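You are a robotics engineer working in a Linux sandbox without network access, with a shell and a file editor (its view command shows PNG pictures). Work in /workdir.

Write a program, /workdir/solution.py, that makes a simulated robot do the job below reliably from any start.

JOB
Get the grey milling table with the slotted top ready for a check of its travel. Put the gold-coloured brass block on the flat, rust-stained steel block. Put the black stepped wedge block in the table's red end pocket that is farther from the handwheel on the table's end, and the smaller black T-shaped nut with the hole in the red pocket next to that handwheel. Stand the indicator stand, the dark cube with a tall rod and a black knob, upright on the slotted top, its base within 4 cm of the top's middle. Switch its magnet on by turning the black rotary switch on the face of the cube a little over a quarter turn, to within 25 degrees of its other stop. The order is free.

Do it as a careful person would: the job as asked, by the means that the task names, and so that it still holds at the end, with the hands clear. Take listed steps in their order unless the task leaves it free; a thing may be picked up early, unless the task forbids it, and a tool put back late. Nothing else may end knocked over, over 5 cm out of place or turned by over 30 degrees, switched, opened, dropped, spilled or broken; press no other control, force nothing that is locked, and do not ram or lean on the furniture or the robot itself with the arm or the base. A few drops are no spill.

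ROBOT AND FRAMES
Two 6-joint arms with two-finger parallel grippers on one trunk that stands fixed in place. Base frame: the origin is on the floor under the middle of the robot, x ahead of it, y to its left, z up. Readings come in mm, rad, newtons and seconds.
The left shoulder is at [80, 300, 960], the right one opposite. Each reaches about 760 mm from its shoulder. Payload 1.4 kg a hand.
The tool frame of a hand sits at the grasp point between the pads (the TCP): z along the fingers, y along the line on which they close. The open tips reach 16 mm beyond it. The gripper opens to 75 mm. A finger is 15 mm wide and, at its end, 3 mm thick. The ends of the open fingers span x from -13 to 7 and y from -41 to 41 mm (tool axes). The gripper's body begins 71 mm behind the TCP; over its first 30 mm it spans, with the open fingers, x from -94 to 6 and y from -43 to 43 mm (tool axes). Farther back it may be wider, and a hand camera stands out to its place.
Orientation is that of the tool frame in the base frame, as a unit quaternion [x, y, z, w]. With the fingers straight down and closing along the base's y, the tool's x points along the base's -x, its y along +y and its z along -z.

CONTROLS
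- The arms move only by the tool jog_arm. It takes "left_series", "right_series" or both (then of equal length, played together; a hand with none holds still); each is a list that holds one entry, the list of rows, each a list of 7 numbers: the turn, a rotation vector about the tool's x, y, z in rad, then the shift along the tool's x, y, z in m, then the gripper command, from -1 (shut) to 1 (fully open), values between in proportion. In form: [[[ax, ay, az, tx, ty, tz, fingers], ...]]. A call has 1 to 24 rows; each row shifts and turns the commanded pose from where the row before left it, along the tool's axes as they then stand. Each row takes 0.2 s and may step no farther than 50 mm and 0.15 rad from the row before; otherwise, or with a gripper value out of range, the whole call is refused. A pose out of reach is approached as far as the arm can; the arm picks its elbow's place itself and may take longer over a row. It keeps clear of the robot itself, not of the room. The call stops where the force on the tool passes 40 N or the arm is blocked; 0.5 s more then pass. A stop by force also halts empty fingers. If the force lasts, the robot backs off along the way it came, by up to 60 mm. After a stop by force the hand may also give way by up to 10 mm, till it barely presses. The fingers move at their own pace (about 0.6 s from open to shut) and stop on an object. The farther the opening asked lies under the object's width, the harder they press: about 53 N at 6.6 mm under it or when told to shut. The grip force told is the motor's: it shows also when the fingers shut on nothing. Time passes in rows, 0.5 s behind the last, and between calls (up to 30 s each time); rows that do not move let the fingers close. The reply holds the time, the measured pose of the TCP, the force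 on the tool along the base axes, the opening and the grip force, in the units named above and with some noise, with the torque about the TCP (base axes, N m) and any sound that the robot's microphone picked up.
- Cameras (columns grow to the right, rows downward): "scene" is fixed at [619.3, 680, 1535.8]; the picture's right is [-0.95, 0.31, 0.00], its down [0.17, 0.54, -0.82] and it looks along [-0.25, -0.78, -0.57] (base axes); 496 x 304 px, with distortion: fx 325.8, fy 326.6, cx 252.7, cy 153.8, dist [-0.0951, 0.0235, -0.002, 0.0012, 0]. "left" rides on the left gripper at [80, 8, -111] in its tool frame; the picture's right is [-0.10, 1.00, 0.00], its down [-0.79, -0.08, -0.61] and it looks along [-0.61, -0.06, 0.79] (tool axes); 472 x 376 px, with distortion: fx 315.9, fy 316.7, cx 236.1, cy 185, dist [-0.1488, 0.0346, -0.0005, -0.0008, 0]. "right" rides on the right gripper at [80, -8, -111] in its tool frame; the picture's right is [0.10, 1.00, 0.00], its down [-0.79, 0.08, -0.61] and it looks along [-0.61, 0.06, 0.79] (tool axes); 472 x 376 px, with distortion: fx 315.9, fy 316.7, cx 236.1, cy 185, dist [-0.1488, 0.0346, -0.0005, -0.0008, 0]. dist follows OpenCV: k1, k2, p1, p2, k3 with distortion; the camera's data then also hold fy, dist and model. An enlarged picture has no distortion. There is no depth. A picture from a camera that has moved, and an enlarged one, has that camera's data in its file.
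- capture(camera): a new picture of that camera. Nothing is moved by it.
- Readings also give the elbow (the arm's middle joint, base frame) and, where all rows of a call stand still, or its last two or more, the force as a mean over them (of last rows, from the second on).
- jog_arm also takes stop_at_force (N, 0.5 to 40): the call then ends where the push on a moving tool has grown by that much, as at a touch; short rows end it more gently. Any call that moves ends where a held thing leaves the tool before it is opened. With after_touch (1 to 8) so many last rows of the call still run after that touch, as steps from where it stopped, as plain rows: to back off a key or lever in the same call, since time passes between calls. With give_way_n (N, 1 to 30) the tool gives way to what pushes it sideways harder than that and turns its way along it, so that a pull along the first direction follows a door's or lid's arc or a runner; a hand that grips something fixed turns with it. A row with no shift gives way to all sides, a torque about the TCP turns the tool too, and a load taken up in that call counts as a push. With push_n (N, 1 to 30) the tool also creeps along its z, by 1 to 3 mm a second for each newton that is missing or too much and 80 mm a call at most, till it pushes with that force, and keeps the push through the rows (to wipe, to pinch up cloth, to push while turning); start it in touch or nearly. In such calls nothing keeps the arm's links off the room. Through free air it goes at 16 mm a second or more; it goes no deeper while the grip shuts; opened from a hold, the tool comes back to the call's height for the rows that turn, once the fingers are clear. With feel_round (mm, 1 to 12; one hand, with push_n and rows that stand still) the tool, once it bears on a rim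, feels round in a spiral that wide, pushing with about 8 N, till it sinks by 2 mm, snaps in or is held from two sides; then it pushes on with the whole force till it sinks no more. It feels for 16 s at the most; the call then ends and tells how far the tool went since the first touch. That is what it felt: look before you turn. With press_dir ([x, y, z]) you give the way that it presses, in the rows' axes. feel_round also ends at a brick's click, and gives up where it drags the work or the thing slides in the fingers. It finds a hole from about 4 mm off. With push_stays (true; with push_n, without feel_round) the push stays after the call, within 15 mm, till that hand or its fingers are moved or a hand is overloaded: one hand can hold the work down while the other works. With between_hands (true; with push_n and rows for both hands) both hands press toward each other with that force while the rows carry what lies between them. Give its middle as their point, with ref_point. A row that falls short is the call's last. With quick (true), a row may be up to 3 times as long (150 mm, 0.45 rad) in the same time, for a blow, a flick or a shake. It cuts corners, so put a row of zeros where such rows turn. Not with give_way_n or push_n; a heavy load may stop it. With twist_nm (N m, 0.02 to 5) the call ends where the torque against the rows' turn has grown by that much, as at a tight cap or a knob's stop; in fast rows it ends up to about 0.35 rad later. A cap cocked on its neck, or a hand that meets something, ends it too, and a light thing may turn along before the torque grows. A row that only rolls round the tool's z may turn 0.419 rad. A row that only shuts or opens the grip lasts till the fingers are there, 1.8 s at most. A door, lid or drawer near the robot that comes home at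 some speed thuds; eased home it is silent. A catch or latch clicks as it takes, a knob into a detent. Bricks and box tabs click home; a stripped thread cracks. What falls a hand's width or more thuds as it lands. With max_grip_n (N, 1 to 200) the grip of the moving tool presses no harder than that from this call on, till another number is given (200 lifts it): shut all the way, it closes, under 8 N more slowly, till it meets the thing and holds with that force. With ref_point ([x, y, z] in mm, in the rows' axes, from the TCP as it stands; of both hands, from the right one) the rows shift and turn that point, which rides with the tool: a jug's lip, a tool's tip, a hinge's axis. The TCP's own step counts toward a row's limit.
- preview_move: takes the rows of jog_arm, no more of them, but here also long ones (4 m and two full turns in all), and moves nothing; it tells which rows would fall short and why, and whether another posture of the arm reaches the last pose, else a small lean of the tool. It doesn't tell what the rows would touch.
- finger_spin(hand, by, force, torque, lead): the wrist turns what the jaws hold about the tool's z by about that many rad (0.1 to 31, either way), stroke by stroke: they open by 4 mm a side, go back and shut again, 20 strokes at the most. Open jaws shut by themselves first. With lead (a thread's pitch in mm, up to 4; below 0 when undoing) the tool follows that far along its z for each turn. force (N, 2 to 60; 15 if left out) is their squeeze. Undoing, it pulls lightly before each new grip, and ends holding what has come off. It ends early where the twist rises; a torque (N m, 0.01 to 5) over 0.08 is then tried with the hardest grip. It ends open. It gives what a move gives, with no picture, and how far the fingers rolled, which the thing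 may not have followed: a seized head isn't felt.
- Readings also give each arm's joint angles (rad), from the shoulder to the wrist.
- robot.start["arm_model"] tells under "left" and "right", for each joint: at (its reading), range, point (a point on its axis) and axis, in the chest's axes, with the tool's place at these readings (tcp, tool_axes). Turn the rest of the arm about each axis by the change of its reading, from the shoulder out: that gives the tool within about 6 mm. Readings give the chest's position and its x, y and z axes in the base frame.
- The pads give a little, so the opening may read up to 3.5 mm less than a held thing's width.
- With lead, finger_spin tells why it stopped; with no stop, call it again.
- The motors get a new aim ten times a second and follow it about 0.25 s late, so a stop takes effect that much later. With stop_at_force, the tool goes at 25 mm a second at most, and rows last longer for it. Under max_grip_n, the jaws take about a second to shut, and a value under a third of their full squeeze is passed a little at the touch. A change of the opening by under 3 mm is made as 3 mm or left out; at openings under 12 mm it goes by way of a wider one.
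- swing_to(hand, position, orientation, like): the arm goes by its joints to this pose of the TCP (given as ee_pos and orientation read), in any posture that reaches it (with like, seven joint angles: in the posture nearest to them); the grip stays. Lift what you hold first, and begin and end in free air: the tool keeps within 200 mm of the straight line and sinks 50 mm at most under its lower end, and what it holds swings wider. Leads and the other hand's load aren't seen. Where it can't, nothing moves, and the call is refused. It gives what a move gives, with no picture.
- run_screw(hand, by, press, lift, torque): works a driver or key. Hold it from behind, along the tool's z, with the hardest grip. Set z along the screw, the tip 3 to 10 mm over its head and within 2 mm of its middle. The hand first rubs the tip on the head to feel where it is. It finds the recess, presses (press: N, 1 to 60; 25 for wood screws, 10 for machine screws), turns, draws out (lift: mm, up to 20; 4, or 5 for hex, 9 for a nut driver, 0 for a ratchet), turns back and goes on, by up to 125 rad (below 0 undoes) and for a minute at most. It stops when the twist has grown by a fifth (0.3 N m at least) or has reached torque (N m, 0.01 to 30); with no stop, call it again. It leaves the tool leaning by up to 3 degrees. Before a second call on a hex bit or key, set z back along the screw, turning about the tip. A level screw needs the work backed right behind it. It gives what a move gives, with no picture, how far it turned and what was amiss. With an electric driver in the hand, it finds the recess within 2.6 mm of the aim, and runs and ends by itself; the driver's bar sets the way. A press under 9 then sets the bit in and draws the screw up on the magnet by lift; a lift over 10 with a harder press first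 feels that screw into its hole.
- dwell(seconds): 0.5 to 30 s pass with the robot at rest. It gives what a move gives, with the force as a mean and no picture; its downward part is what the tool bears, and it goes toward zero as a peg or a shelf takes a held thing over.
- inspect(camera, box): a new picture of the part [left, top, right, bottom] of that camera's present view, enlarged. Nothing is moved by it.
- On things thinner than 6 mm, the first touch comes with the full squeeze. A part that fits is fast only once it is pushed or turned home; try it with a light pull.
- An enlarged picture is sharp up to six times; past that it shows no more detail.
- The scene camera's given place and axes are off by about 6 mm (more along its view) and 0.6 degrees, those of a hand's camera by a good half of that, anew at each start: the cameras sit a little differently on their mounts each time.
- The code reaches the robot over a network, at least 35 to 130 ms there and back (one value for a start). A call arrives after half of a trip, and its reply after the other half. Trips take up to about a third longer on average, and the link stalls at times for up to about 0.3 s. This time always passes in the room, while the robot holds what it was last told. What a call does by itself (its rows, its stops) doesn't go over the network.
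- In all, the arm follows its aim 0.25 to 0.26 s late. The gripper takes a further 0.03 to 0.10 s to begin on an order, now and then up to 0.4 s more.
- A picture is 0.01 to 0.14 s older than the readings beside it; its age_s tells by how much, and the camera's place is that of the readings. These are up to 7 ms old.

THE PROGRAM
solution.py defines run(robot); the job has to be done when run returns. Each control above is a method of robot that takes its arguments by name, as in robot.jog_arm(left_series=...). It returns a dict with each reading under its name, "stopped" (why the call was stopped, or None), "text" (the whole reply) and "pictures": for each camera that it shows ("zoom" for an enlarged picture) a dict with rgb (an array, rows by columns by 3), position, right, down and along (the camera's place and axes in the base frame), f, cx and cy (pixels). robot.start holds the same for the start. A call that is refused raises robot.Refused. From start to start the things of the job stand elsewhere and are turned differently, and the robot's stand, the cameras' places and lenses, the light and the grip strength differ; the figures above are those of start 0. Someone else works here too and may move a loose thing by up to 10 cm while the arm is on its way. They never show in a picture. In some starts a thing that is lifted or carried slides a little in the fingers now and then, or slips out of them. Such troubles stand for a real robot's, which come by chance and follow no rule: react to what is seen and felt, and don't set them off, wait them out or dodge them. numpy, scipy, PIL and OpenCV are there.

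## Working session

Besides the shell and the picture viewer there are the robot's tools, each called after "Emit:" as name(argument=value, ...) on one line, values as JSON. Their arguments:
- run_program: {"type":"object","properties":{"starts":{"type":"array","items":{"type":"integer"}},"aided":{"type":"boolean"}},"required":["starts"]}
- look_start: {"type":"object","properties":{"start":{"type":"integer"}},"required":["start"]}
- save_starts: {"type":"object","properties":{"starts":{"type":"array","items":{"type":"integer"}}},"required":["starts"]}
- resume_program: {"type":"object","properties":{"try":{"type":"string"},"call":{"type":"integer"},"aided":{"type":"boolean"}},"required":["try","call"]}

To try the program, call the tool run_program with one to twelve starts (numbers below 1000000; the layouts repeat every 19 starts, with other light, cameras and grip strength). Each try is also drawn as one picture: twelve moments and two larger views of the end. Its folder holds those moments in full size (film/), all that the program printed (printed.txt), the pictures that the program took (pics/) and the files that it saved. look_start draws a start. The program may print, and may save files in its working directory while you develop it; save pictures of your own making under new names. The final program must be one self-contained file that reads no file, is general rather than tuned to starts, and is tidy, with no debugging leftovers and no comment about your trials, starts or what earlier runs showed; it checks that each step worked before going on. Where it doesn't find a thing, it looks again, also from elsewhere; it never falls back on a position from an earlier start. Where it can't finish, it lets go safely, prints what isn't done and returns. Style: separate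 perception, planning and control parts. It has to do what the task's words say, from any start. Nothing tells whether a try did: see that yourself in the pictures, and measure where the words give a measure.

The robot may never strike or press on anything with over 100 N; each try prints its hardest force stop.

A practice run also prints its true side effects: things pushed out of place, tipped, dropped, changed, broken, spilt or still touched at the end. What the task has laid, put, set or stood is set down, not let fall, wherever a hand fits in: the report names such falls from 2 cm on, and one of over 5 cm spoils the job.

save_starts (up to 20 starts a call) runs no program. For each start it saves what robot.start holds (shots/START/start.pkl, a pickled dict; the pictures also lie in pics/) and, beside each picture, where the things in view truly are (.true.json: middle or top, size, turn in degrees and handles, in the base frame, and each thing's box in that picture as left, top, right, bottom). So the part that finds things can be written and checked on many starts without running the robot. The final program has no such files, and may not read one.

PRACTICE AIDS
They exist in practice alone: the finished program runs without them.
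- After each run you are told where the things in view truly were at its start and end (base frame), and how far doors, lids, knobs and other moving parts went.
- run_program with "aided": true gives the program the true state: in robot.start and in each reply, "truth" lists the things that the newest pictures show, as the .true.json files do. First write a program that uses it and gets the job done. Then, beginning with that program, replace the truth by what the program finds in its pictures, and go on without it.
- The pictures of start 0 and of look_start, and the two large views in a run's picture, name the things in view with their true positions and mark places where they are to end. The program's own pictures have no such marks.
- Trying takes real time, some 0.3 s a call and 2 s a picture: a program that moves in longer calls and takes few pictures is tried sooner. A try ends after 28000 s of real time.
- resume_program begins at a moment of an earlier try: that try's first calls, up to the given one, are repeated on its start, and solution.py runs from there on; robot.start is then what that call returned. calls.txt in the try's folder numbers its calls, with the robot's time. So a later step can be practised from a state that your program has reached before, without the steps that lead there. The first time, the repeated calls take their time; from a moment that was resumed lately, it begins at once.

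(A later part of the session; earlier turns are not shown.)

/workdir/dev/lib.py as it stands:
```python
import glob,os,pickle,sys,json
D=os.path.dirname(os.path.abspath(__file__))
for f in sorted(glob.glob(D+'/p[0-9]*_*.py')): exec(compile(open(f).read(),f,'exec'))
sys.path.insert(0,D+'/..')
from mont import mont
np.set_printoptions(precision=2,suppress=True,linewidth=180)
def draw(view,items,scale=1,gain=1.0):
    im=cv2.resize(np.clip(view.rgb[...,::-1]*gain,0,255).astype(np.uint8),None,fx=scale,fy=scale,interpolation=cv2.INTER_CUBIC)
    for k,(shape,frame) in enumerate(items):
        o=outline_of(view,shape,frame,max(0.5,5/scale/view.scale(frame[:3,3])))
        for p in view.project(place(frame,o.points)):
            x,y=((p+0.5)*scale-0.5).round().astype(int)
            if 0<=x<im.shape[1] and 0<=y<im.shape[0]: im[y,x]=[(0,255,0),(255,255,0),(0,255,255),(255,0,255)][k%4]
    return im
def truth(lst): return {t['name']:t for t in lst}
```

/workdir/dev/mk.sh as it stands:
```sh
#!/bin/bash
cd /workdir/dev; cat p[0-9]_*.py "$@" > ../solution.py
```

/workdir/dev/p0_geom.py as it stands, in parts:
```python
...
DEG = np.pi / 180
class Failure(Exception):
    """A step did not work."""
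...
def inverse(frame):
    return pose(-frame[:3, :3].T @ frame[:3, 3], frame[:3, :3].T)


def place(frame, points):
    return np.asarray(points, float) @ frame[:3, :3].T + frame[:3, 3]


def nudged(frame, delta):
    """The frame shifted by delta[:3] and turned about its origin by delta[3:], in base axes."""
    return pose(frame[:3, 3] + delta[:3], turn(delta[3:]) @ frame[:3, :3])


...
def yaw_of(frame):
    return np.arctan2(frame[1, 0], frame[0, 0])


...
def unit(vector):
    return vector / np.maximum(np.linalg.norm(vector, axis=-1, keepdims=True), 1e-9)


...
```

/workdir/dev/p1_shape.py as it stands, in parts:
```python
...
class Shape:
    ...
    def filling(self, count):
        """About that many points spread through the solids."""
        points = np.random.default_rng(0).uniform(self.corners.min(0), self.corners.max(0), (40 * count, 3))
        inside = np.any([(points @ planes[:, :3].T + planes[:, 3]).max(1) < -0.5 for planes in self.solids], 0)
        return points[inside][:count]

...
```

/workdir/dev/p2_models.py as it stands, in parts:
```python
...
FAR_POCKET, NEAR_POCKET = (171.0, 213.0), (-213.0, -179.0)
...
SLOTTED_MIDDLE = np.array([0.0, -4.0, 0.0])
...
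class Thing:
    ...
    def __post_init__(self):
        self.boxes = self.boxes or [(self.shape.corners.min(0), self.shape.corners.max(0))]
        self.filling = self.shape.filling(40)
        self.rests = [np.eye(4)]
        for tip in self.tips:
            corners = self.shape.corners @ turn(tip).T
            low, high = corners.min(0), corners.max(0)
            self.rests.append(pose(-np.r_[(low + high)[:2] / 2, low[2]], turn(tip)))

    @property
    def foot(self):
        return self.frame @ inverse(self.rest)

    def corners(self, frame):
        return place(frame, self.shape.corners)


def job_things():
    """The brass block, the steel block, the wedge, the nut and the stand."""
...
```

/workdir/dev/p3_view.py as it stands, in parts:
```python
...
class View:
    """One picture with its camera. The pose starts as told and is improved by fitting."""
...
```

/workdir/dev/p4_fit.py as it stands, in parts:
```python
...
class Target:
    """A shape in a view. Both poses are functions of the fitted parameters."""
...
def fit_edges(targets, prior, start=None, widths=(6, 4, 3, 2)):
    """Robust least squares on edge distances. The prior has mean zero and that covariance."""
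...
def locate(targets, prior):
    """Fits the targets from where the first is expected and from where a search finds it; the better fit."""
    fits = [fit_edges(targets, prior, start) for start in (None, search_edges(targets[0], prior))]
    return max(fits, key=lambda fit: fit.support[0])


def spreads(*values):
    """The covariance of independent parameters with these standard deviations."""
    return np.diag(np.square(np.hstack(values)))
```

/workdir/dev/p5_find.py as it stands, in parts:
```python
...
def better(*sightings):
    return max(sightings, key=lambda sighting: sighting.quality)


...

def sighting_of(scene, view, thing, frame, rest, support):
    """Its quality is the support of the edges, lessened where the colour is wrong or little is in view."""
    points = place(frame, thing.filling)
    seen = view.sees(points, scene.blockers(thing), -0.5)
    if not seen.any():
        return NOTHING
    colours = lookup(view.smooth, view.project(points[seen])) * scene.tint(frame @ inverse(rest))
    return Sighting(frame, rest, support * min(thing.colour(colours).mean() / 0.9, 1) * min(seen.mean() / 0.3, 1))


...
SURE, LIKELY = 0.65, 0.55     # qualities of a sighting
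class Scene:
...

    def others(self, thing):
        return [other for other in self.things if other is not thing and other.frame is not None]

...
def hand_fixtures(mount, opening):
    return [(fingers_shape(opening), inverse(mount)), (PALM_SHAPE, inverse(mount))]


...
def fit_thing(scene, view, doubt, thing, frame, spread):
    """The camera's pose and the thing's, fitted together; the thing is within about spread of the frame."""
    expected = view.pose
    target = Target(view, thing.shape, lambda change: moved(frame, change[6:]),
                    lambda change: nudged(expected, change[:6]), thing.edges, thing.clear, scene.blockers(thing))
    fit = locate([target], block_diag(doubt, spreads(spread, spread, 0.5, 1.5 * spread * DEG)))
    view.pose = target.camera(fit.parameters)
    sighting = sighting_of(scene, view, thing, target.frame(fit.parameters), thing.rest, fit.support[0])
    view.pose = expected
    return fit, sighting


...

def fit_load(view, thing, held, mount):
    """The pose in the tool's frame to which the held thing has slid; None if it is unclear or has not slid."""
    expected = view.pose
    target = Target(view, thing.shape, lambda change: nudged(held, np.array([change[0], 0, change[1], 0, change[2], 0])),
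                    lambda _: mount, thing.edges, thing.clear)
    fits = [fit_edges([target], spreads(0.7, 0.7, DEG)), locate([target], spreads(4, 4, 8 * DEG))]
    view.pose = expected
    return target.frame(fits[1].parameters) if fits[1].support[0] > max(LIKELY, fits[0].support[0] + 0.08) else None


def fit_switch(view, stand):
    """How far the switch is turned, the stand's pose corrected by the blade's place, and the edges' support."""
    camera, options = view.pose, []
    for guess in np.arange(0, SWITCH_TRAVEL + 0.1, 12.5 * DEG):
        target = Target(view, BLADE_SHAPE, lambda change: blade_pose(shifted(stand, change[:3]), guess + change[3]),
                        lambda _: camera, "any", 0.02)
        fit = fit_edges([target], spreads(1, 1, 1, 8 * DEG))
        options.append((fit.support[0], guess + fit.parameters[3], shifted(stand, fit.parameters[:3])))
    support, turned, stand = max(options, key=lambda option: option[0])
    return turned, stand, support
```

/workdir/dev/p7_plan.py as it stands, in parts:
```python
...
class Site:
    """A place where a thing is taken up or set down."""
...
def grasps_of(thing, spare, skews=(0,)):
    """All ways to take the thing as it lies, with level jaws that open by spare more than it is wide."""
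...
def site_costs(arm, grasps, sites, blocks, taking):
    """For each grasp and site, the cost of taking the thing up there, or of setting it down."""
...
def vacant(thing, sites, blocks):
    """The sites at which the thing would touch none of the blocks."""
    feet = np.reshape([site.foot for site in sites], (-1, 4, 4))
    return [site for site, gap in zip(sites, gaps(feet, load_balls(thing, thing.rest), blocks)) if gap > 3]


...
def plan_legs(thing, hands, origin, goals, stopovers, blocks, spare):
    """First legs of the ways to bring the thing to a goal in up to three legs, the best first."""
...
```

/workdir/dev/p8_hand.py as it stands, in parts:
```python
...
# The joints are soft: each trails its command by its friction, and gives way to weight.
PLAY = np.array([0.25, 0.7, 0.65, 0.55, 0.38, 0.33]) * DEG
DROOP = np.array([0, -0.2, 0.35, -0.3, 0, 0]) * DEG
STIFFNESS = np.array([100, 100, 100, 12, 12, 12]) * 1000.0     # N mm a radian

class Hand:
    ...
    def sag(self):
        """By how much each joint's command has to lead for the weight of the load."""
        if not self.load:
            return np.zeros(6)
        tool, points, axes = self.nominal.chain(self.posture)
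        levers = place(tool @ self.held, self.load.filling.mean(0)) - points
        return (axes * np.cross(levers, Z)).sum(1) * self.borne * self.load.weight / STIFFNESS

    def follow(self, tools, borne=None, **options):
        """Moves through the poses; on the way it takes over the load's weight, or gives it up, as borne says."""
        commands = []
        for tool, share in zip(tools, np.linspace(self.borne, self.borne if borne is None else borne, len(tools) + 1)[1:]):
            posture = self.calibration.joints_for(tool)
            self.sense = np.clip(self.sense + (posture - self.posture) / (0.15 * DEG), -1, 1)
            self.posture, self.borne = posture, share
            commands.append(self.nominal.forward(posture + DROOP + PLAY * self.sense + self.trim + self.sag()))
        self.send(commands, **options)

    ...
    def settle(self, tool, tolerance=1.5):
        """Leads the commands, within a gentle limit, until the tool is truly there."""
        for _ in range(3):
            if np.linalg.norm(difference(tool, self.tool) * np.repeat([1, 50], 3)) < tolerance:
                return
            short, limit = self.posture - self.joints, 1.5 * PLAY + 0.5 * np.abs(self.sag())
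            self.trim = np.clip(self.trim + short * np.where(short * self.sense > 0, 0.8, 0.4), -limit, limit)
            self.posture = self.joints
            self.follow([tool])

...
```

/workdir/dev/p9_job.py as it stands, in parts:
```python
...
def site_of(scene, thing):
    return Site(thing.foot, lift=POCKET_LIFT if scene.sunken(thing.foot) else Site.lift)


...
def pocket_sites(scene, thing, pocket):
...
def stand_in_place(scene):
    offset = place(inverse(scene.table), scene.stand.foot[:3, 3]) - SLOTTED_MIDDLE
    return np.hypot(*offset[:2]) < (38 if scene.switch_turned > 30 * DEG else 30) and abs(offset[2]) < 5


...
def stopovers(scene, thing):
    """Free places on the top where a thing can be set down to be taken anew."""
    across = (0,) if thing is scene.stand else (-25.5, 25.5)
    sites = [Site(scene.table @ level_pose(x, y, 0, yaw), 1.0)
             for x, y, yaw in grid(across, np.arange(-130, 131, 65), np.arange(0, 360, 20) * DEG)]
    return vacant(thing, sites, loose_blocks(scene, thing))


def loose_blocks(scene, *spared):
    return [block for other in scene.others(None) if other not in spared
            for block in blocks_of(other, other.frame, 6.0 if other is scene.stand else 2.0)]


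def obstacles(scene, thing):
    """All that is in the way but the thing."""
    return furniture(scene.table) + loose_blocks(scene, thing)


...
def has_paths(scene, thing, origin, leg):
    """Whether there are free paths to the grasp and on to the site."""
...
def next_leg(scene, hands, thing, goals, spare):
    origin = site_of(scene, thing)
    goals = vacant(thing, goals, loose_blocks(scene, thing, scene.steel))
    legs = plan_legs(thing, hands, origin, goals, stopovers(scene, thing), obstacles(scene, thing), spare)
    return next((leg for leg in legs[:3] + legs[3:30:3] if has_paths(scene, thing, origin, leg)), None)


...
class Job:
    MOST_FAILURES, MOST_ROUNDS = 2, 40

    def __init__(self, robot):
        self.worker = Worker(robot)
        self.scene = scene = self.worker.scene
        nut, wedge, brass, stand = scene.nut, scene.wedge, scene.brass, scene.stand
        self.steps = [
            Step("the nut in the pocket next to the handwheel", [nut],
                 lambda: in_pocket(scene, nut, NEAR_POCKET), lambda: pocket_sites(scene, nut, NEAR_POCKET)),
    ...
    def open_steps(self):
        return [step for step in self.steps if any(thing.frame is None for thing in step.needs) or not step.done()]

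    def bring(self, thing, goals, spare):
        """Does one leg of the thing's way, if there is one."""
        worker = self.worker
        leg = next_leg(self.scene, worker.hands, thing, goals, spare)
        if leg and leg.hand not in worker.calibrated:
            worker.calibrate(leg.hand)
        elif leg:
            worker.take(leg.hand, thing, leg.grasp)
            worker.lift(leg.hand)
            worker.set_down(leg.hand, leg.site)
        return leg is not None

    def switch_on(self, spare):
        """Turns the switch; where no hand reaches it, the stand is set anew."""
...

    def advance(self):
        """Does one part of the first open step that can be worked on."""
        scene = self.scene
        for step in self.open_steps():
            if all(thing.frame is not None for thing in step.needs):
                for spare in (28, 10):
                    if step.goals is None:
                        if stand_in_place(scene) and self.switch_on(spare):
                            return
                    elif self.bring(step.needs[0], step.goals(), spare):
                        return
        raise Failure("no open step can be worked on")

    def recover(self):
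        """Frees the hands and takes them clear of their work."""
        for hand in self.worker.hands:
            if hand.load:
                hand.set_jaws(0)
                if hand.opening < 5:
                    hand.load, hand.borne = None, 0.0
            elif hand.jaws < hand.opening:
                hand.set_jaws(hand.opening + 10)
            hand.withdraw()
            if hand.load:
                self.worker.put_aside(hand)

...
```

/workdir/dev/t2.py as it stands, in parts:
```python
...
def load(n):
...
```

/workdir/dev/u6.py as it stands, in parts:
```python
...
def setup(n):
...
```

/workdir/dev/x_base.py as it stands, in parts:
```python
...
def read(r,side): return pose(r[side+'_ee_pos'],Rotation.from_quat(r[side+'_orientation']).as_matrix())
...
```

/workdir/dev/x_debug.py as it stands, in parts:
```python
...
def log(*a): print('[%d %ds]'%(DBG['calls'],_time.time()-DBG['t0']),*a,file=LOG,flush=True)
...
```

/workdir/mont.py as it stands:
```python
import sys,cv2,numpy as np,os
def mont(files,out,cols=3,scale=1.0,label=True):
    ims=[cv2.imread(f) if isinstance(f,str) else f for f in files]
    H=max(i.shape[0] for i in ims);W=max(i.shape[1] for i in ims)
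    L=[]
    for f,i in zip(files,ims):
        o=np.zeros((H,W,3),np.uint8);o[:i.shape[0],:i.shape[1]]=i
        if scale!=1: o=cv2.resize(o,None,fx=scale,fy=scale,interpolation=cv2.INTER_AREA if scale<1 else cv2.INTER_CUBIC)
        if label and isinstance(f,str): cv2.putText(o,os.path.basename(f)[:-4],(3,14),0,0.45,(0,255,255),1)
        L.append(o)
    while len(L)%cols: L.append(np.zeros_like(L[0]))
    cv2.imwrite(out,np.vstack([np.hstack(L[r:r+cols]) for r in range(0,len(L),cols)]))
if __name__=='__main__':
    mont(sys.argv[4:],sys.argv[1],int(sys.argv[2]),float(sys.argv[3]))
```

```bash
cd /workdir/dev; cat > u19.py <<'E'
from u6 import *
job=setup(int(sys.argv[1])); sc=job.scene; hands=job.worker.hands
for t in sc.things: print(t.name,place(inverse(sc.table),t.foot[:3,3]),round(yaw_of(t.frame)/DEG))
print(sc.table[:3,3])
thing=sc.wedge; origin=site_of(sc,thing); blocks=obstacles(sc,thing)
goals=vacant(thing,pocket_sites(sc,thing,FAR_POCKET),loose_blocks(sc,thing))
for spare in (28,10):
  gs=grasps_of(thing,spare,np.multiply(thing.skews,DEG))
  for h in hands:
    a=site_costs(h.arm,gs,[origin],blocks,True)[:,0]; b=site_costs(h.arm,gs,goals,blocks,False).min(1)
    print(spare,h.side,'take',np.isfinite(a).sum(),'set',np.isfinite(b).sum(),'both',np.isfinite(a+b).sum())
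  legs=plan_legs(thing,hands,origin,goals,stopovers(sc,thing),blocks,spare); print(len(legs),[has_paths(sc,thing,origin,l) for l in legs[:12]])
E
python3 u19.py 11
```

```text
indicator stand [-22. 238. -97.] -72
steel block [-99. 356. -97.] 40
brass block [-32. 102.   0.] 24
wedge block [ 21. -18.   0.] 151
T-nut [ -66. -147.    0.] 75
[ 529. -274.  977.]
28 left take 0 set 0 both 0
28 right take 83 set 0 both 0
0 []
10 left take 0 set 0 both 0
10 right take 83 set 0 both 0
0 []
```

```bash
cd /workdir/dev; cat > u20.py <<'E'
from lib import *
things={t.name:t for t in job_things()}
for f in sys.argv[1:]:
    d=pickle.load(open(f,'rb')); view=View(d['pic']); thing=things[d['name_']]; held,mount=d['held'],d['mount']
    view.fixtures=hand_fixtures(mount,d.get('opening',24.6 if 'nut' not in thing.name else 21))
    target = Target(view, thing.shape, lambda change: nudged(held, np.array([change[0], 0, change[1], 0, change[2], 0])), lambda _: mount, thing.edges, thing.clear)
    print(f[-28:],thing.name)
    for pr in (spreads(0.7,0.7,DEG),spreads(1.5,1.5,2*DEG),spreads(4,4,3*DEG),spreads(4,4,8*DEG)):
        for fit in (fit_edges([target],pr),locate([target],pr)):
            print('   %.2f'%fit.support[0],fit.parameters*[1,1,1/DEG],np.sqrt(np.diag(fit.covariance))*[1,1,1/DEG],end='')
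        print()
E
python3 u20.py ../runs/010_start6/d*load.pkl ../runs/010_start4/d*load.pkl
```

```text
uns/010_start6/d041_load.pkl T-nut
   0.84 [-0.76 -0.31  0.43] [0.39 0.57 0.9 ]   0.84 [-0.76 -0.31  0.43] [0.39 0.57 0.9 ]
   0.87 [-1.    0.21  1.2 ] [0.7  1.03 1.29]   0.87 [-1.    0.21  1.2 ] [0.7  1.03 1.29]
   0.89 [-1.89  1.64  1.18] [1.1  1.61 1.47]   0.89 [-1.89  1.64  1.18] [1.1  1.61 1.47]
   0.87 [-1.66  1.37  1.66] [1.17 1.67 1.69]   0.87 [-1.66  1.37  1.64] [1.17 1.67 1.69]
uns/010_start6/d064_load.pkl wedge block
   0.66 [-0.19 -0.07  0.03] [0.39 0.61 0.92]   0.66 [-0.18 -0.07  0.03] [0.39 0.61 0.92]
   0.66 [-0.31  0.01 -0.23] [0.63 1.15 1.74]   0.66 [-0.3   0.01 -0.23] [0.63 1.15 1.74]
   0.67 [-0.47  0.19 -0.52] [0.79 1.86 2.61]   0.67 [-0.47  0.19 -0.52] [0.79 1.86 2.61]
   0.82 [-0.29  4.87  7.71] [1.31 1.27 3.76]   0.82 [-0.39  4.78  7.25] [1.25 1.36 3.95]
uns/010_start6/d083_load.pkl brass block
   0.75 [-0.46 -0.65  0.43] [0.35 0.49 0.39]   0.75 [-0.46 -0.65  0.43] [0.35 0.49 0.39]
   0.75 [-0.14 -1.16  0.55] [0.45 0.62 0.4 ]   0.75 [-0.14 -1.16  0.55] [0.45 0.62 0.4 ]
   0.74 [ 0.05 -1.45  0.6 ] [0.48 0.67 0.41]   0.74 [ 0.05 -1.45  0.6 ] [0.48 0.67 0.41]
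   0.74 [ 0.06 -1.45  0.61] [0.48 0.67 0.41]   0.74 [ 0.06 -1.45  0.61] [0.48 0.67 0.41]
uns/010_start4/d056_load.pkl T-nut
   0.66 [-1.2  -0.49  0.81] [0.37 0.56 0.86]   0.66 [-1.2  -0.49  0.82] [0.37 0.56 0.85]
   0.66 [-1.31 -0.26  1.84] [0.61 0.95 1.17]   0.66 [-1.31 -0.26  1.83] [0.61 0.95 1.17]
   0.67 [-1.37 -0.11  2.1 ] [0.88 1.36 1.4 ]   0.67 [-1.37 -0.11  2.1 ] [0.88 1.36 1.4 ]
   0.66 [-1.07 -0.52  2.8 ] [0.89 1.37 1.49]   0.66 [-1.06 -0.52  2.78] [0.9  1.37 1.49]
```

```bash
cd /workdir/dev; cat > u21.py <<'E'
from lib import *
things={t.name:t for t in job_things()}
d=pickle.load(open(sys.argv[1],'rb')); view=View(d['pic']); thing=things[d['name_']]; held,mount=d['held'],d['mount']
view.pose=mount
ims=[draw(view,[],5,2.2)]
for ch in ((0,0,0),(-0.39,4.78,7.25)):
    ims.append(draw(view,[(thing.shape,nudged(held,np.array([ch[0],0,ch[1],0,ch[2]*DEG,0])))],5,2.2))
cv2.imwrite('../v/a.png',np.hstack([i[500:1050,900:1400] for i in ims]))
E
python3 u21.py ../runs/010_start6/d064_load.pkl
```

```text
(no output)
```

View /workdir/v/a.png

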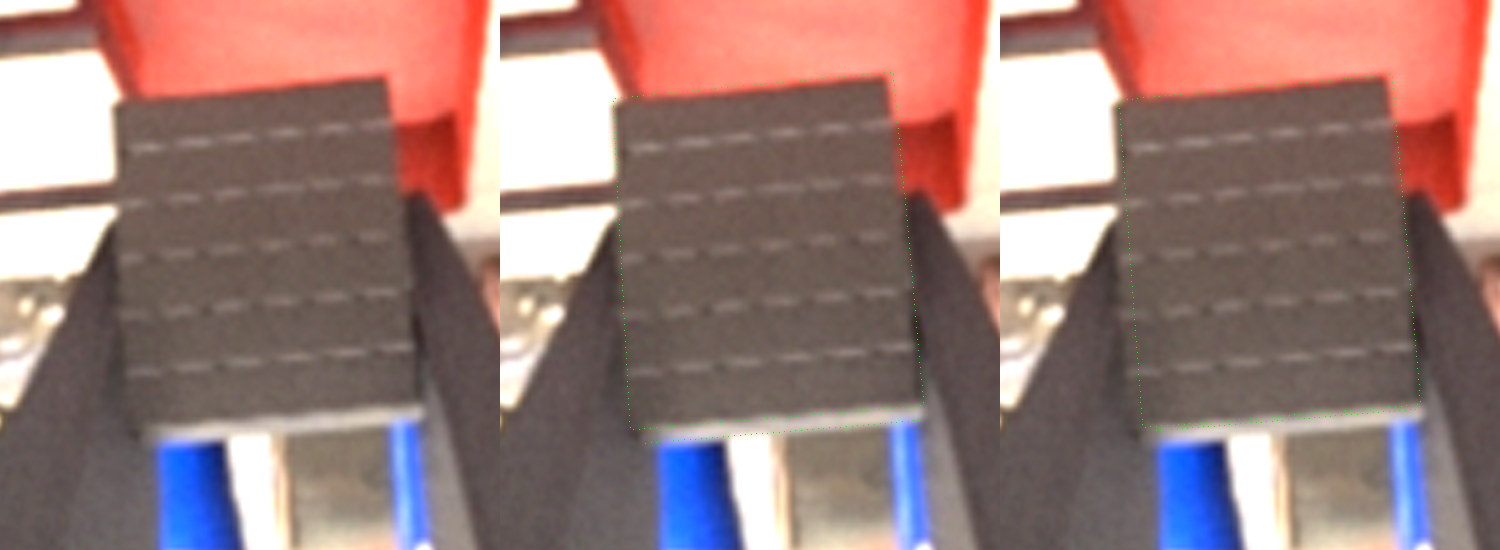

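```bash
cd /workdir/dev; python3 - <<'E'
import re
def sub(f,a,b,n=1):
    s=open(f).read(); assert s.count(a)>=1,(f,a); open(f,'w').write(s.replace(a,b) if n==0 else s.replace(a,b,n))
# perception
sub('p5_find.py','''def sighting_of(scene, view, thing, frame, rest, support):
    """Its quality is the support of the edges, lessened where the colour is wrong or little is in view."""''','''def sighting_of(scene, view, thing, frame, rest, support, enough=0.3):
    """Its quality is the support of the edges, lessened where the colour is wrong or not enough is in view."""''')
sub('p5_find.py','min(seen.mean() / 0.3, 1))','min(seen.mean() / enough, 1))')
sub('p5_find.py','''    sighting = sighting_of(scene, view, thing, target.frame(fit.parameters), thing.rest, fit.support[0])
''','''    sighting = sighting_of(scene, view, thing, target.frame(fit.parameters), thing.rest, fit.support[0],
                           0.04 if thing is scene.stand else 0.3)
''')
s=open('p5_find.py').read()
a=s.index('def fit_load'); b=s.index('def fit_switch')
s=s[:a]+'''def fit_load(view, thing, held, mount):
    """The pose in the tool's frame to which the held thing has slid; None if it is unclear or has not slid."""
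    expected = view.pose
    down = unit(-(expected @ inverse(mount))[2, :3] * [1, 0, 1])

    def slid(change):
        return nudged(held, np.r_[down * change[0] + np.cross(Y, down) * change[1], Y * change[2]])

    target = Target(view, thing.shape, slid, lambda _: mount, clear=thing.clear)
    still, free = fit_edges([target], spreads(1.2, 1.2, DEG)), locate([target], spreads(6, 1.5, 6 * DEG))
    view.pose = expected
    return slid(free.parameters) if free.support[0] > max(LIKELY, still.support[0] + 0.15) else None


'''+s[b:]
open('p5_find.py','w').write(s)
sub('p2_models.py','self.filling = self.shape.filling(40)','self.filling = self.shape.filling(40 * len(self.boxes))')
# hand
sub('p8_hand.py','''PLAY = np.array([0.25, 0.7, 0.65, 0.55, 0.38, 0.33]) * DEG
DROOP = np.array([0, -0.2, 0.35, -0.3, 0, 0]) * DEG
''','''PLAY = np.array([0.25, 0.6, 0.5, 0.35, 0.33, 0.27]) * DEG
''')
sub('p8_hand.py','posture + DROOP + PLAY','posture + PLAY')
sub('p8_hand.py','1.5 * PLAY + 0.5 * np.abs(self.sag())','2 * PLAY + 0.5 * np.abs(self.sag())')
# job
sub('p9_job.py','''def loose_blocks(''','''def asides(scene, thing, goals):
    """Stopovers that leave the top's middle free; the nearer to the goals the better."""
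    middle, goal = place(scene.table, SLOTTED_MIDDLE), np.mean([site.foot[:3, 3] for site in goals], 0)
    return [Site(site.foot, np.linalg.norm(site.foot[:3, 3] - goal) / 100) for site in stopovers(scene, thing)
            if np.linalg.norm(site.foot[:3, 3] - middle) > 110]


def loose_blocks(''')
sub('p9_job.py','''    def advance(self):
        """Does one part of the first open step that can be worked on."""
        scene = self.scene
        for step in self.open_steps():
            if all(thing.frame is not None for thing in step.needs):
                for spare in (28, 10):
                    if step.goals is None:
                        if stand_in_place(scene) and self.switch_on(spare):
                            return
                    elif self.bring(step.needs[0], step.goals(), spare):
                        return
        raise Failure("no open step can be worked on")
''','''    def try_step(self, step, spare):
        if step.goals is None:
            return stand_in_place(self.scene) and self.switch_on(spare)
        return self.bring(step.needs[0], step.goals(), spare)

    def make_room(self, step, spare):
        """Takes the step's thing out of the top's middle, so that the stand can go there first."""
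        scene, thing = self.scene, step.needs[0]
        in_the_way = np.linalg.norm(thing.foot[:3, 3] - place(scene.table, SLOTTED_MIDDLE)) < 100
        return thing is not scene.stand and in_the_way and self.bring(thing, asides(scene, thing, step.goals()), spare)

    def advance(self):
        """Does one part of the first open step that can be worked on."""
        steps = [step for step in self.open_steps() if all(thing.frame is not None for thing in step.needs)]
        if not any(attempt(step, spare) for attempt in (self.try_step, self.make_room)
                   for step in steps for spare in (28, 10)):
            raise Failure("no open step can be worked on")
''')
sub('p9_job.py','''        worker = self.worker
        leg = next_leg(''','''        worker = self.worker
        if thing is self.scene.stand and self.scene.magnet_on:
            return False
        leg = next_leg(''')
sub('p9_job.py','(38 if scene.switch_turned > 30 * DEG else 30)','(38 if scene.magnet_on else 30)')
sub('p5_find.py','''    def others(self, thing):''','''    @property
    def magnet_on(self):
        return self.switch_turned > 30 * DEG

    def others(self, thing):''')
sub('p9_job.py','elif hand.jaws < hand.opening:','elif hand.jaws < hand.opening - 3:')
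sub('p9_job.py','MOST_FAILURES, MOST_ROUNDS = 2, 40','MOST_FAILURES, MOST_ROUNDS = 4, 40')
E
python3 u6.py 11 7 17 18
```

```text
11 T-n:r22/t35>(-48,-196,10) bra:r50/t28>(-99,356,40) wed:r25/t35>(-26,130,160) ind:r12/t75>(0,-4,-100) wed:r25/t35>(0,192,180) sw:r 41
7 T-n:r22/t39>(-26,-130,-40) T-n:r12/t39>(0,-196,0) wed:r17/t51>(-48,192,-20) bra:l25/t54>(-99,294,-165) ind:l12/t85>(-13,9,-130) sw:l 8
17 T-n:r22/t39>(-26,-130,-40) T-n:r12/t39>(0,-196,0) wed:r17/t51>(-48,192,-20) bra:l25/t54>(-99,294,-165) ind:l12/t85>(-13,9,-130) sw:l 9
18 T-n:r22/t39>(-26,-130,-140) T-n:r12/t35>(0,-196,180) wed:r17/t48>(-48,192,-20) bra:r25/t42>(-99,294,-45) ind:r12/t85>(0,-4,-100) sw:r 9
```

```bash
cd /workdir/dev; ./mk.sh x_debug.py; cat > lg.sh <<'E'
#!/bin/bash
# brief log: ./lg.sh RUN [from]
grep -v -E '^\[[0-9]+ [0-9]+s\] +(l|r) [0-9]+ at|examine|camera OK|mount|== (lower|lift|release|take|set_down)' /workdir/runs/$1/log.txt | sed -E 's/ +/ /g; s/ cam \[[^]]*\] \[[^]]*\]//; s/ sd \[.*//' | cut -c1-170 | tail -n +${2:-1}
E
chmod +x lg.sh
```

```text
(no output)
```

Emit:
run_program(starts=[4,6], aided=true)

```text
start 4: the program ran to its end; ended at 295 s after 143 calls; force stops 0; side effects: mag stand is still touched; picture: runs/011_start4/film.png
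truly, at the start (base frame, mm): brass block middle [430.0, -104.0, 990.0], turned 86.0 degrees; steel block middle [351.0, 53.0, 890.0], turned -6.0 degrees; step block middle [506.0, -203.0, 992.0], turned 120.0 degrees; left red pocket top [479.0, -31.0, 961.0], turned -90.0 degrees; T-slot nut middle [546.0, -299.0, 984.0], turned 143.0 degrees; right red pocket top [478.0, -419.0, 961.0], turned -90.0 degrees; magnetic indicator stand middle [453.0, 121.0, 992.0], turned -102.0 degrees; slotted table top top [478.0, -228.0, 977.0], turned -90.0 degrees; magnet switch middle [418.0, 128.0, 906.0], turned to 0.0 degrees (shut 0.0, open 100.0); stand clamp middle [453.0, 121.0, 1012.0], slid to -0.0 (shut -10.0, open 75.0); right wing screw middle [377.0, -266.0, 946.0], turned to -0.0 degrees (shut 0.0, open 180.0); stand arm middle [467.0, 122.0, 985.0], turned to -0.0 degrees (shut 0.0, open 360.0); end handwheel middle [478.0, -503.0, 954.0], turned to 0.6 degrees (shut 0.0, open 360.0); clamp knob middle [449.0, 92.0, 1012.0], turned to 180.0 degrees (shut 0.0, open 180.0); front handwheel middle [311.0, -214.0, 911.0], turned to -2.1 degrees (shut 0.0, open 360.0); end handwheel grip middle [496.0, -547.0, 927.0], turned to 0.1 degrees (shut 0.0, open 360.0)
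truly, at the end (base frame, mm): brass block middle [351.0, 54.0, 912.0], turned 98.0 degrees; steel block middle [351.0, 53.0, 890.0], turned -6.0 degrees; step block middle [478.0, -32.0, 976.0], turned -179.0 degrees; left red pocket top [479.0, -31.0, 961.0], turned -90.0 degrees; T-slot nut middle [481.0, -422.0, 968.0], turned 180.0 degrees; right red pocket top [478.0, -419.0, 961.0], turned -90.0 degrees; magnetic indicator stand middle [448.0, 116.0, 993.0], turned -103.0 degrees; slotted table top top [478.0, -228.0, 977.0], turned -90.0 degrees; magnet switch middle [413.0, 123.0, 906.0], turned to 0.0 degrees (shut 0.0, open 100.0); stand clamp middle [448.0, 116.0, 1012.0], slid to -0.0 (shut -10.0, open 75.0); clamp knob middle [444.0, 87.0, 1012.0], turned to 180.0 degrees (shut 0.0, open 180.0); stand arm middle [462.0, 117.0, 985.0], turned to -0.0 degrees (shut 0.0, open 360.0); left wing screw middle [377.0, -176.0, 946.0], turned to 0.0 degrees (shut 0.0, open 180.0); saddle middle [478.0, -220.0, 931.0], slid to -0.0 (shut -25.0, open 75.0); slotted table middle [478.0, -237.0, 960.0], slid to -0.0 (shut -95.0, open 115.0); small plastic bag middle [756.0, -9.0, 883.0]
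truly, parts that move: magnet switch turns from 0 (shut) to 100 (open) degrees: 0 at the start, 0 to 0 on the way, 0 at the end; stand clamp slides from -10 (shut) to 75 (open) mm: -0 at the start, -0 to -0 on the way, -0 at the end; right wing screw turns from 0 (shut) to 180 (open) degrees: -0 at the start, -0 to -0 on the way, 0 at the end; stand arm turns from 0 (shut) to 360 (open) degrees: -0 at the start, -0 to -0 on the way, -0 at the end; end handwheel turns from 0 (shut) to 360 (open) degrees: 0.6 at the start, 0.6 to 0.6 on the way, 0.6 at the end; clamp knob turns from 0 (shut) to 180 (open) degrees: 180 at the start, 180 to 180 on the way, 180 at the end; front handwheel turns from 0 (shut) to 360 (open) degrees: -2.1 at the start, -2.1 to -2.1 on the way, -2.1 at the end; end handwheel grip turns from 0 (shut) to 360 (open) degrees: 0.1 at the start, 0.1 to 0.1 on the way, 0.1 at the end
Looking anew: the wedge block is not where it was.
Looking anew: the left hand stopped in row 7 (left hand): the held thing left the tool; the commanded pose is now the measured one.
Looking anew: the right hand stopped in row 9 (right hand): the arm was blocked; the commanded pose is now the measured one.
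Looking anew: the right hand stopped in row 6 (right hand): the arm was blocked; the commanded pose is now the measured one.
Not done: the stand in the middle of the top.
Not done: the magnet switched on.

start 6: the program ran to its end; ended at 229 s after 119 calls; force stops 0; side effects: mag stand is still touched; picture: runs/011_start6/film.png
truly, at the start (base frame, mm): brass block middle [470.0, 15.0, 990.0], turned -75.0 degrees; steel block middle [452.0, 308.0, 890.0], turned 118.0 degrees; step block middle [504.0, -39.0, 992.0], turned -49.0 degrees; left red pocket top [529.0, 119.0, 961.0], turned -90.0 degrees; T-slot nut middle [563.0, -184.0, 984.0], turned -88.0 degrees; right red pocket top [529.0, -269.0, 961.0], turned -90.0 degrees; magnetic indicator stand middle [541.0, 196.0, 992.0], turned -61.0 degrees; slotted table top top [529.0, -78.0, 977.0], turned -90.0 degrees; right wing screw middle [428.0, -116.0, 946.0], turned to 0.0 degrees (shut 0.0, open 180.0); end handwheel middle [528.0, -353.0, 954.0], turned to 0.5 degrees (shut 0.0, open 360.0); front handwheel middle [361.0, -64.0, 911.0], turned to -2.8 degrees (shut 0.0, open 360.0); front handwheel grip middle [318.0, -34.0, 898.0], turned to -0.9 degrees (shut 0.0, open 360.0); stand arm middle [551.0, 206.0, 985.0], turned to -0.0 degrees (shut 0.0, open 360.0); stand clamp middle [541.0, 196.0, 1012.0], slid to -0.0 (shut -10.0, open 75.0); cross slide table middle [507.0, -70.0, 905.0], turned -90.0 degrees; clamp knob middle [557.0, 172.0, 1012.0], turned to 180.0 degrees (shut 0.0, open 180.0)
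truly, at the end (base frame, mm): brass block middle [452.0, 308.0, 912.0], turned -136.0 degrees; steel block middle [452.0, 308.0, 890.0], turned 118.0 degrees; step block middle [536.0, 121.0, 976.0], turned -4.0 degrees; left red pocket top [529.0, 119.0, 961.0], turned -90.0 degrees; T-slot nut middle [480.0, -270.0, 968.0], turned -20.0 degrees; right red pocket top [529.0, -269.0, 961.0], turned -90.0 degrees; magnetic indicator stand middle [524.0, -73.0, 1090.0], turned -131.0 degrees; slotted table top top [529.0, -78.0, 977.0], turned -90.0 degrees; magnet switch middle [497.0, -49.0, 1003.0], turned to 0.0 degrees (shut 0.0, open 100.0); stand clamp middle [524.0, -73.0, 1109.0], slid to -0.2 (shut -10.0, open 75.0); clamp knob middle [507.0, -96.0, 1109.0], turned to 180.0 degrees (shut 0.0, open 180.0); stand arm middle [537.0, -78.0, 1082.0], turned to 0.0 degrees (shut 0.0, open 360.0); slotted table middle [529.0, -87.0, 960.0], slid to -0.0 (shut -95.0, open 115.0); saddle middle [528.0, -70.0, 931.0], slid to -0.0 (shut -25.0, open 75.0); right wing screw middle [428.0, -116.0, 946.0], turned to 0.0 degrees (shut 0.0, open 180.0); left wing screw middle [428.0, -26.0, 946.0], turned to 0.0 degrees (shut 0.0, open 180.0)
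truly, parts that move: right wing screw turns from 0 (shut) to 180 (open) degrees: 0 at the start, 0 to 0 on the way, 0 at the end; end handwheel turns from 0 (shut) to 360 (open) degrees: 0.5 at the start, 0.5 to 0.5 on the way, 0.5 at the end; front handwheel turns from 0 (shut) to 360 (open) degrees: -2.8 at the start, -2.8 to -2.8 on the way, -2.8 at the end; front handwheel grip turns from 0 (shut) to 360 (open) degrees: -0.9 at the start, -0.9 to -0.9 on the way, -0.9 at the end; stand arm turns from 0 (shut) to 360 (open) degrees: -0 at the start, -0 to -0 on the way, 0 at the end; stand clamp slides from -10 (shut) to 75 (open) mm: -0 at the start, -0.2 to -0 on the way, -0.2 at the end; clamp knob turns from 0 (shut) to 180 (open) degrees: 180 at the start, 180 to 180 on the way, 180 at the end; slotted table slides from -95 (shut) to 115 (open) mm: -0 at the start, -0 to -0 on the way, -0 at the end
Looking anew: the left hand stopped in row 7 (left hand): the arm was blocked; the commanded pose is now the measured one.
Looking anew: the left hand stopped in row 1 (left hand): the arm was blocked; the commanded pose is now the measured one.
Looking anew: the left hand stopped in row 1 (left hand): the arm was blocked; the commanded pose is now the measured one.
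Looking anew: the left hand stopped in row 2 (left hand): the arm was blocked; the commanded pose is now the measured one.
Not done: the stand in the middle of the top.
Not done: the magnet switched on.
```

```bash
cd /workdir/runs; grep -n 'plan indicator' 011_start6/log.txt | head -1 | cut -d: -f1 | xargs -I{} tail -n +{} 011_start6/log.txt | cut -c1-190| sed -E 's/ +/ /g'; echo; grep -n 'plan indicator' 011_start4/log.txt | head -1 | cut -d: -f1 | xargs -I{} tail -n +{} 011_start4/log.txt | cut -c1-190 | sed -E 's/ +/ /g'; ../dev/lg.sh 011_start4 | grep -E 'FAIL|plan|load|survey'
```

```text
[90 443s] plan indicator stand left cost 4.7 width 12 low 2.5 skew 0 tilt 75 head 42 to [ 0. -4. 0.] -130 goal
[90 443s] == take
[91 456s] l 20 at [ 517.9 177.9 1086.6] miss [-0.9 0.4 -1.6] [-0. -0.1 -0.1] trim [0. 0. 0. 0. 0. 0.] open 39.8
[92 457s] camera NO 0.00 0 [0. 0. 0.] [0. 0. 0.] sd [1.6 1.7 1.7] [0.4 0.4 0.4]
[92 459s] thing indicator stand 0.72 (0.79) 132 cam [ 0.2 -1. 0.4] [-0. -0.1 -0.1] moved [-0. 0.5 -0.1] [0. 0. 0.4] err [0.1 0. 0.8] 1 tilt 0
[93 463s] l 6 at [ 545.3 194.8 1071.3] miss [-0.3 1.4 -0.6] [0.1 0. 0.1] trim [0. 0. 0. 0. 0. 0.] open 39.8
[94 464s] camera NO 0.00 0 [0. 0. 0.] [0. 0. 0.] sd [1.2 1.4 1.2] [0.3 0.3 0.4]
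[94 465s] thing indicator stand 0.75 (0.75) 189 cam [-0.3 -0.4 -0. ] [ 0. 0. -0.] moved [0.2 0.3 0. ] [0. 0. 0.5] err [0.3 0.4 0.8] 2 tilt 0
[95 469s] l 3 at [ 545.8 195.2 1063.9] miss [ 0.1 1.4 -2. ] [0. 0.1 0.1] trim [0. 0. 0. 0. 0. 0.] open 39.8
[96 470s] l 1 at [ 544.7 194. 1063.6] miss [-1. 0.2 -2.3] [-0. 0.2 0.2] trim [ 0.1 0. -0.2 0.2 0.1 0.1] open 39.8
[97 471s] l 1 at [ 545.8 194.7 1064.5] miss [ 0.1 0.9 -1.4] [-0.1 0.1 0.2] trim [ 0.1 0. -0.5 0.1 0. -0.1] open 39.8
[98 473s] l 1 at [ 546.7 192.6 1068.6] miss [ 1. -1.1 2.7] [-0.2 -0.2 -0.1] trim [ 0.1 -0. -0.5 0.1 -0. -0.3] open 39.8
[99 475s] l 1 at [ 546.6 192.4 1068.8] miss [ 0.9 -1.3 2.9] [-0.1 -0.2 -0.1] trim [ 0.1 -0. -0.5 0.1 -0. -0.3] open 11.1
[99 475s] == lift
[100 483s] l 9 at [ 546.5 193.1 1070.5] miss [ 0.8 -0.7 4.6] [-0. -0.3 0.1] trim [ 0.1 -0. -0.5 0.1 -0. -0.3] open 11.1
[101 488s] l 5 at [ 540.4 193. 1072.9] miss [ -5.4 -0.8 -20.9] [ 1. 3.8 -1.1] trim [ 0.1 -0. -0.5 0.1 -0. -0.3] open 11.1
[102 491s] l 1 at [ 541.1 194.9 1074.4] miss [ -4.7 1.1 -19.4] [ 0.9 3.6 -0.9] trim [ 0.1 -0.4 -1.7 -0.7 0.5 -0.5] open 11.1
[103 494s] l 1 at [ 541.4 192.3 1079.2] miss [ -4.4 -1.5 -14.6] [ 1. 3.1 -1.1] trim [ 0.1 -0.7 -1.9 -2.4 1.6 -0.6] open 11.1
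[104 496s] l 1 at [ 542.6 192.6 1081.1] miss [ -3.2 -1.2 -12.7] [ 0.9 2.6 -0.9] trim [ 0.1 -1. -1.9 -3.5 1.7 -0.6] open 11.1
[104 496s] == set_down
[106 522s] STOPPED stopped in row 7 (left hand): the arm was blocked; the commanded pose is now the measured one
[106 522s] FAILURE Stopped the left hand stopped in row 7 (left hand): the arm was blocked; the commanded pose is now the measured one
[107 525s] l 1 at [ 536.3 -73.3 1167.8] miss [ 0.1 -0. -0.1] [-0.1 -0.1 0.1] trim [0. 0. 0. 0. 0. 0.] open 10.9
[107 525s] == put_aside
[107 525s] == set_down
[108 532s] l 5 at [ 531.9 -74.3 1172.3] miss [ -2.2 3.9 -18.3] [2.3 2.2 0.2] trim [0. 0. 0. 0. 0. 0.] open 10.9
[109 534s] load 0.65 159 [ 0.1 -0.1 0. ] err [-1. 0.8 6.3] 11 tilt 2
[109 534s] camera NO 0.00 0 [0. 0. 0.] [0. 0. 0.] sd [1.7 1.7 1.6] [0.3 0.3 0.4]
[109 534s] == lower
[110 539s] l 1 at [ 533.4 -76.6 1171.9] miss [ -0.8 1.6 -18.8] [2.3 2.4 0.2] trim [ 0.1 0.1 -1.7 -1.1 -0.1 0.2] open 10.9
[111 543s] STOPPED stopped in row 1 (left hand): the arm was blocked; the commanded pose is now the measured one
[111 543s] FAILURE Stopped the left hand stopped in row 1 (left hand): the arm was blocked; the commanded pose is now the measured one
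[112 545s] l 1 at [ 531.5 -78.7 1167.5] miss [ 0.2 -0.1 -0.5] [0. 0.1 0. ] trim [0. 0. 0. 0. 0. 0.] open 10.9
[113 551s] l 5 at [ 531.2 -77.5 1171.7] miss [ -3. 0.7 -19. ] [ 1.7 2.8 -0.2] trim [0. 0. 0. 0. 0. 0.] open 10.9
[113 551s] == put_aside
[113 551s] == set_down
[114 554s] l 2 at [ 530.9 -77.7 1171.6] miss [ -3.3 0.5 -19.1] [ 1.9 3.1 -0.1] trim [0. 0. 0. 0. 0. 0.] open 10.9
[115 556s] load 0.62 159 [ 0.1 -0.2 -0. ] err [-2.3 2.1 5.8] 11 tilt 1
[115 556s] camera NO 0.00 0 [0. 0. 0.] [0. 0. 0.] sd [1.7 1.7 1.6] [0.3 0.3 0.4]
[115 556s] == lower
[116 563s] STOPPED stopped in row 1 (left hand): the arm was blocked; the commanded pose is now the measured one
[116 563s] FAILURE Stopped the left hand stopped in row 1 (left hand): the arm was blocked; the commanded pose is now the measured one
[117 566s] l 1 at [ 531.5 -77.5 1167.4] miss [ 0.2 -0.1 -0.3] [ 0. -0. 0.1] trim [0. 0. 0. 0. 0. 0.] open 10.9
[118 571s] l 5 at [ 531.1 -77.5 1171.7] miss [ -3.1 0.7 -19. ] [2.1 2.8 0.1] trim [0. 0. 0. 0. 0. 0.] open 10.9
[118 571s] == put_aside
[118 571s] == set_down
[119 576s] STOPPED stopped in row 2 (left hand): the arm was blocked; the commanded pose is now the measured one
[119 576s] FAILURE Stopped the left hand stopped in row 2 (left hand): the arm was blocked; the commanded pose is now the measured one
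[119 576s] end

[132 658s] plan indicator stand right cost 4.6 width 12 low 2.5 skew 0 tilt 75 head 11 to [ 0. -4. 0.] -100 goal
[132 658s] == take
[133 671s] r 16 at [ 436.7 89.9 1083.3] miss [-1.4 -0.7 -1.6] [-0.3 -0.2 0.5] trim [0. 0. 0. 0. 0. 0.] open 39.6
[134 672s] camera NO 0.00 0 [0. 0. 0.] [0. 0. 0.] sd [1.8 1.6 1.6] [0.3 0.4 0.3]
[134 673s] thing indicator stand 0.90 (0.90) 99 cam [ 0.5 -0. -0.1] [ 0.1 0.1 -0. ] moved [-0.3 0.1 0. ] [0. 0. 0.1] err [-0.1 -0.1 0.7] 0 tilt 0
[135 679s] r 5 at [ 452. 115.2 1067.3] miss [-2. -1.6 -1.2] [-0.6 0. 0.5] trim [0. 0. 0. 0. 0. 0.] open 39.6
[136 680s] camera NO 0.00 0 [0. 0. 0.] [0. 0. 0.] sd [1.4 1.3 1.1] [0.3 0.3 0.3]
[136 681s] thing indicator stand 0.85 (0.85) 118 cam [ 1.3 -0.8 -0.2] [-0. 0. 0.] moved [-1.1 0.7 0.1] [ 0. 0. -0.] err [-1.2 0.6 0.8] 0 tilt 0
[137 683s] r 3 at [ 450.9 116.4 1060.1] miss [-2.1 -1.1 -2.6] [-0.2 0. 0. ] trim [0. 0. 0. 0. 0. 0.] open 39.6
[138 685s] r 1 at [ 452.2 116.5 1060.8] miss [-0.8 -1. -1.9] [-0.4 0.2 0.1] trim [-0. 0.3 -0.3 0.1 -0. 0.1] open 39.6
[139 687s] r 1 at [ 453.2 118.4 1063.8] miss [0.2 0.9 1.1] [-0.1 -0.2 0.1] trim [-0. 0.3 -0.5 -0. 0.1 0.2] open 39.6
[140 689s] r 1 at [ 454.1 118.9 1066. ] miss [1.1 1.4 3.4] [ 0.4 -0.3 -0.1] trim [-0. 0.3 -0.5 -0. 0.1 0.2] open 11.0
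[140 689s] == lift
[141 698s] STOPPED stopped in row 9 (right hand): the arm was blocked; the commanded pose is now the measured one
[141 698s] FAILURE Stopped the right hand stopped in row 9 (right hand): the arm was blocked; the commanded pose is now the measured one
[142 700s] r 1 at [ 454.5 118.5 1066.5] miss [-0. 0. -0.] [-0. -0. -0.] trim [0. 0. 0. 0. 0. 0.] open 11.0
[143 707s] STOPPED stopped in row 6 (right hand): the arm was blocked; the commanded pose is now the measured one
[143 707s] FAILURE Stopped the right hand stopped in row 6 (right hand): the arm was blocked; the commanded pose is now the measured one
[143 707s] end
[23 175s] survey [('indic', (-25, 346, -97, -102)), ('steel', (-128, 277, -97, 173)), ('brass', (-49, 121, 0, 86)), ('wedge', (27, 22, 0, 121)), ('T-nut', (68, -74, 0, 14
[23 176s] plan T-nut right cost 5.0 width 11.6 low 8 skew 0 tilt 35 head -38 to [ 0. -196. -16.] 180 goal
[27 196s] plan T-nut right cost 5.0 width 11.6 low 8 skew 0 tilt 35 head -38 to [ 0. -196. -16.] 180 goal
[40 242s] load 0.85 85 [-0.3 -0.2 1.9] err [-0.8 -3.5 1.7] 0 tilt 1
[46 268s] plan wedge block right cost 7.6 width 17 low 16 skew 0 tilt 39 head 20 to [ -0. 192. -16.] 170 goal
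[48 278s] FAILURE Missing the wedge block is not where it was
[61 348s] survey [('indic', (-25, 346, -97, -102)), ('steel', (-128, 277, -98, 173)), ('brass', (-49, 121, 0, 86)), ('wedge', (7, 92, 0, 121)), ('T-nut', (3, -196, -16, 1
[61 350s] plan wedge block left cost 6.8 width 25 low 2.5 skew 0 tilt 51 head -13 to [ -0. 192. -16.] 180 goal
[66 377s] plan wedge block left cost 6.9 width 25 low 2.5 skew 0 tilt 51 head -13 to [ -0. 192. -16.] 180 goal
[79 422s] FAILURE Stopped the left hand stopped in row 7 (left hand): the held thing left the tool; the commanded pose is now the measured one
[93 493s] survey [('indic', (-25, 346, -97, -102)), ('steel', (-128, 276, -98, -7)), ('brass', (-49, 121, -1, 86)), ('wedge', (27, 96, 0, 135)), ('T-nut', (2, -196, -16, 
[93 495s] plan wedge block right cost 7.0 width 25 low 2.5 skew 0 tilt 51 head -65 to [ -0. 192. -16.] 180 goal
[108 553s] load 0.82 175 [-0.1 1.3 0.3] err [2.1 2.1 1.7] 0 tilt 1
[114 582s] plan brass block right cost 4.4 width 25 low 2.5 skew 0 tilt 20 head -32 to [-128.3 276.4 -78.1] 98 goal
[125 628s] load 0.73 77 [-1.3 -0.3 0.6] err [-1.4 1.1 -0.6] 0 tilt 0
[132 658s] plan indicator stand right cost 4.6 width 12 low 2.5 skew 0 tilt 75 head 11 to [ 0. -4. 0.] -100 goal
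[141 698s] FAILURE Stopped the right hand stopped in row 9 (right hand): the arm was blocked; the commanded pose is now the measured one
[143 707s] FAILURE Stopped the right hand stopped in row 6 (right hand): the arm was blocked; the commanded pose is now the measured one
```

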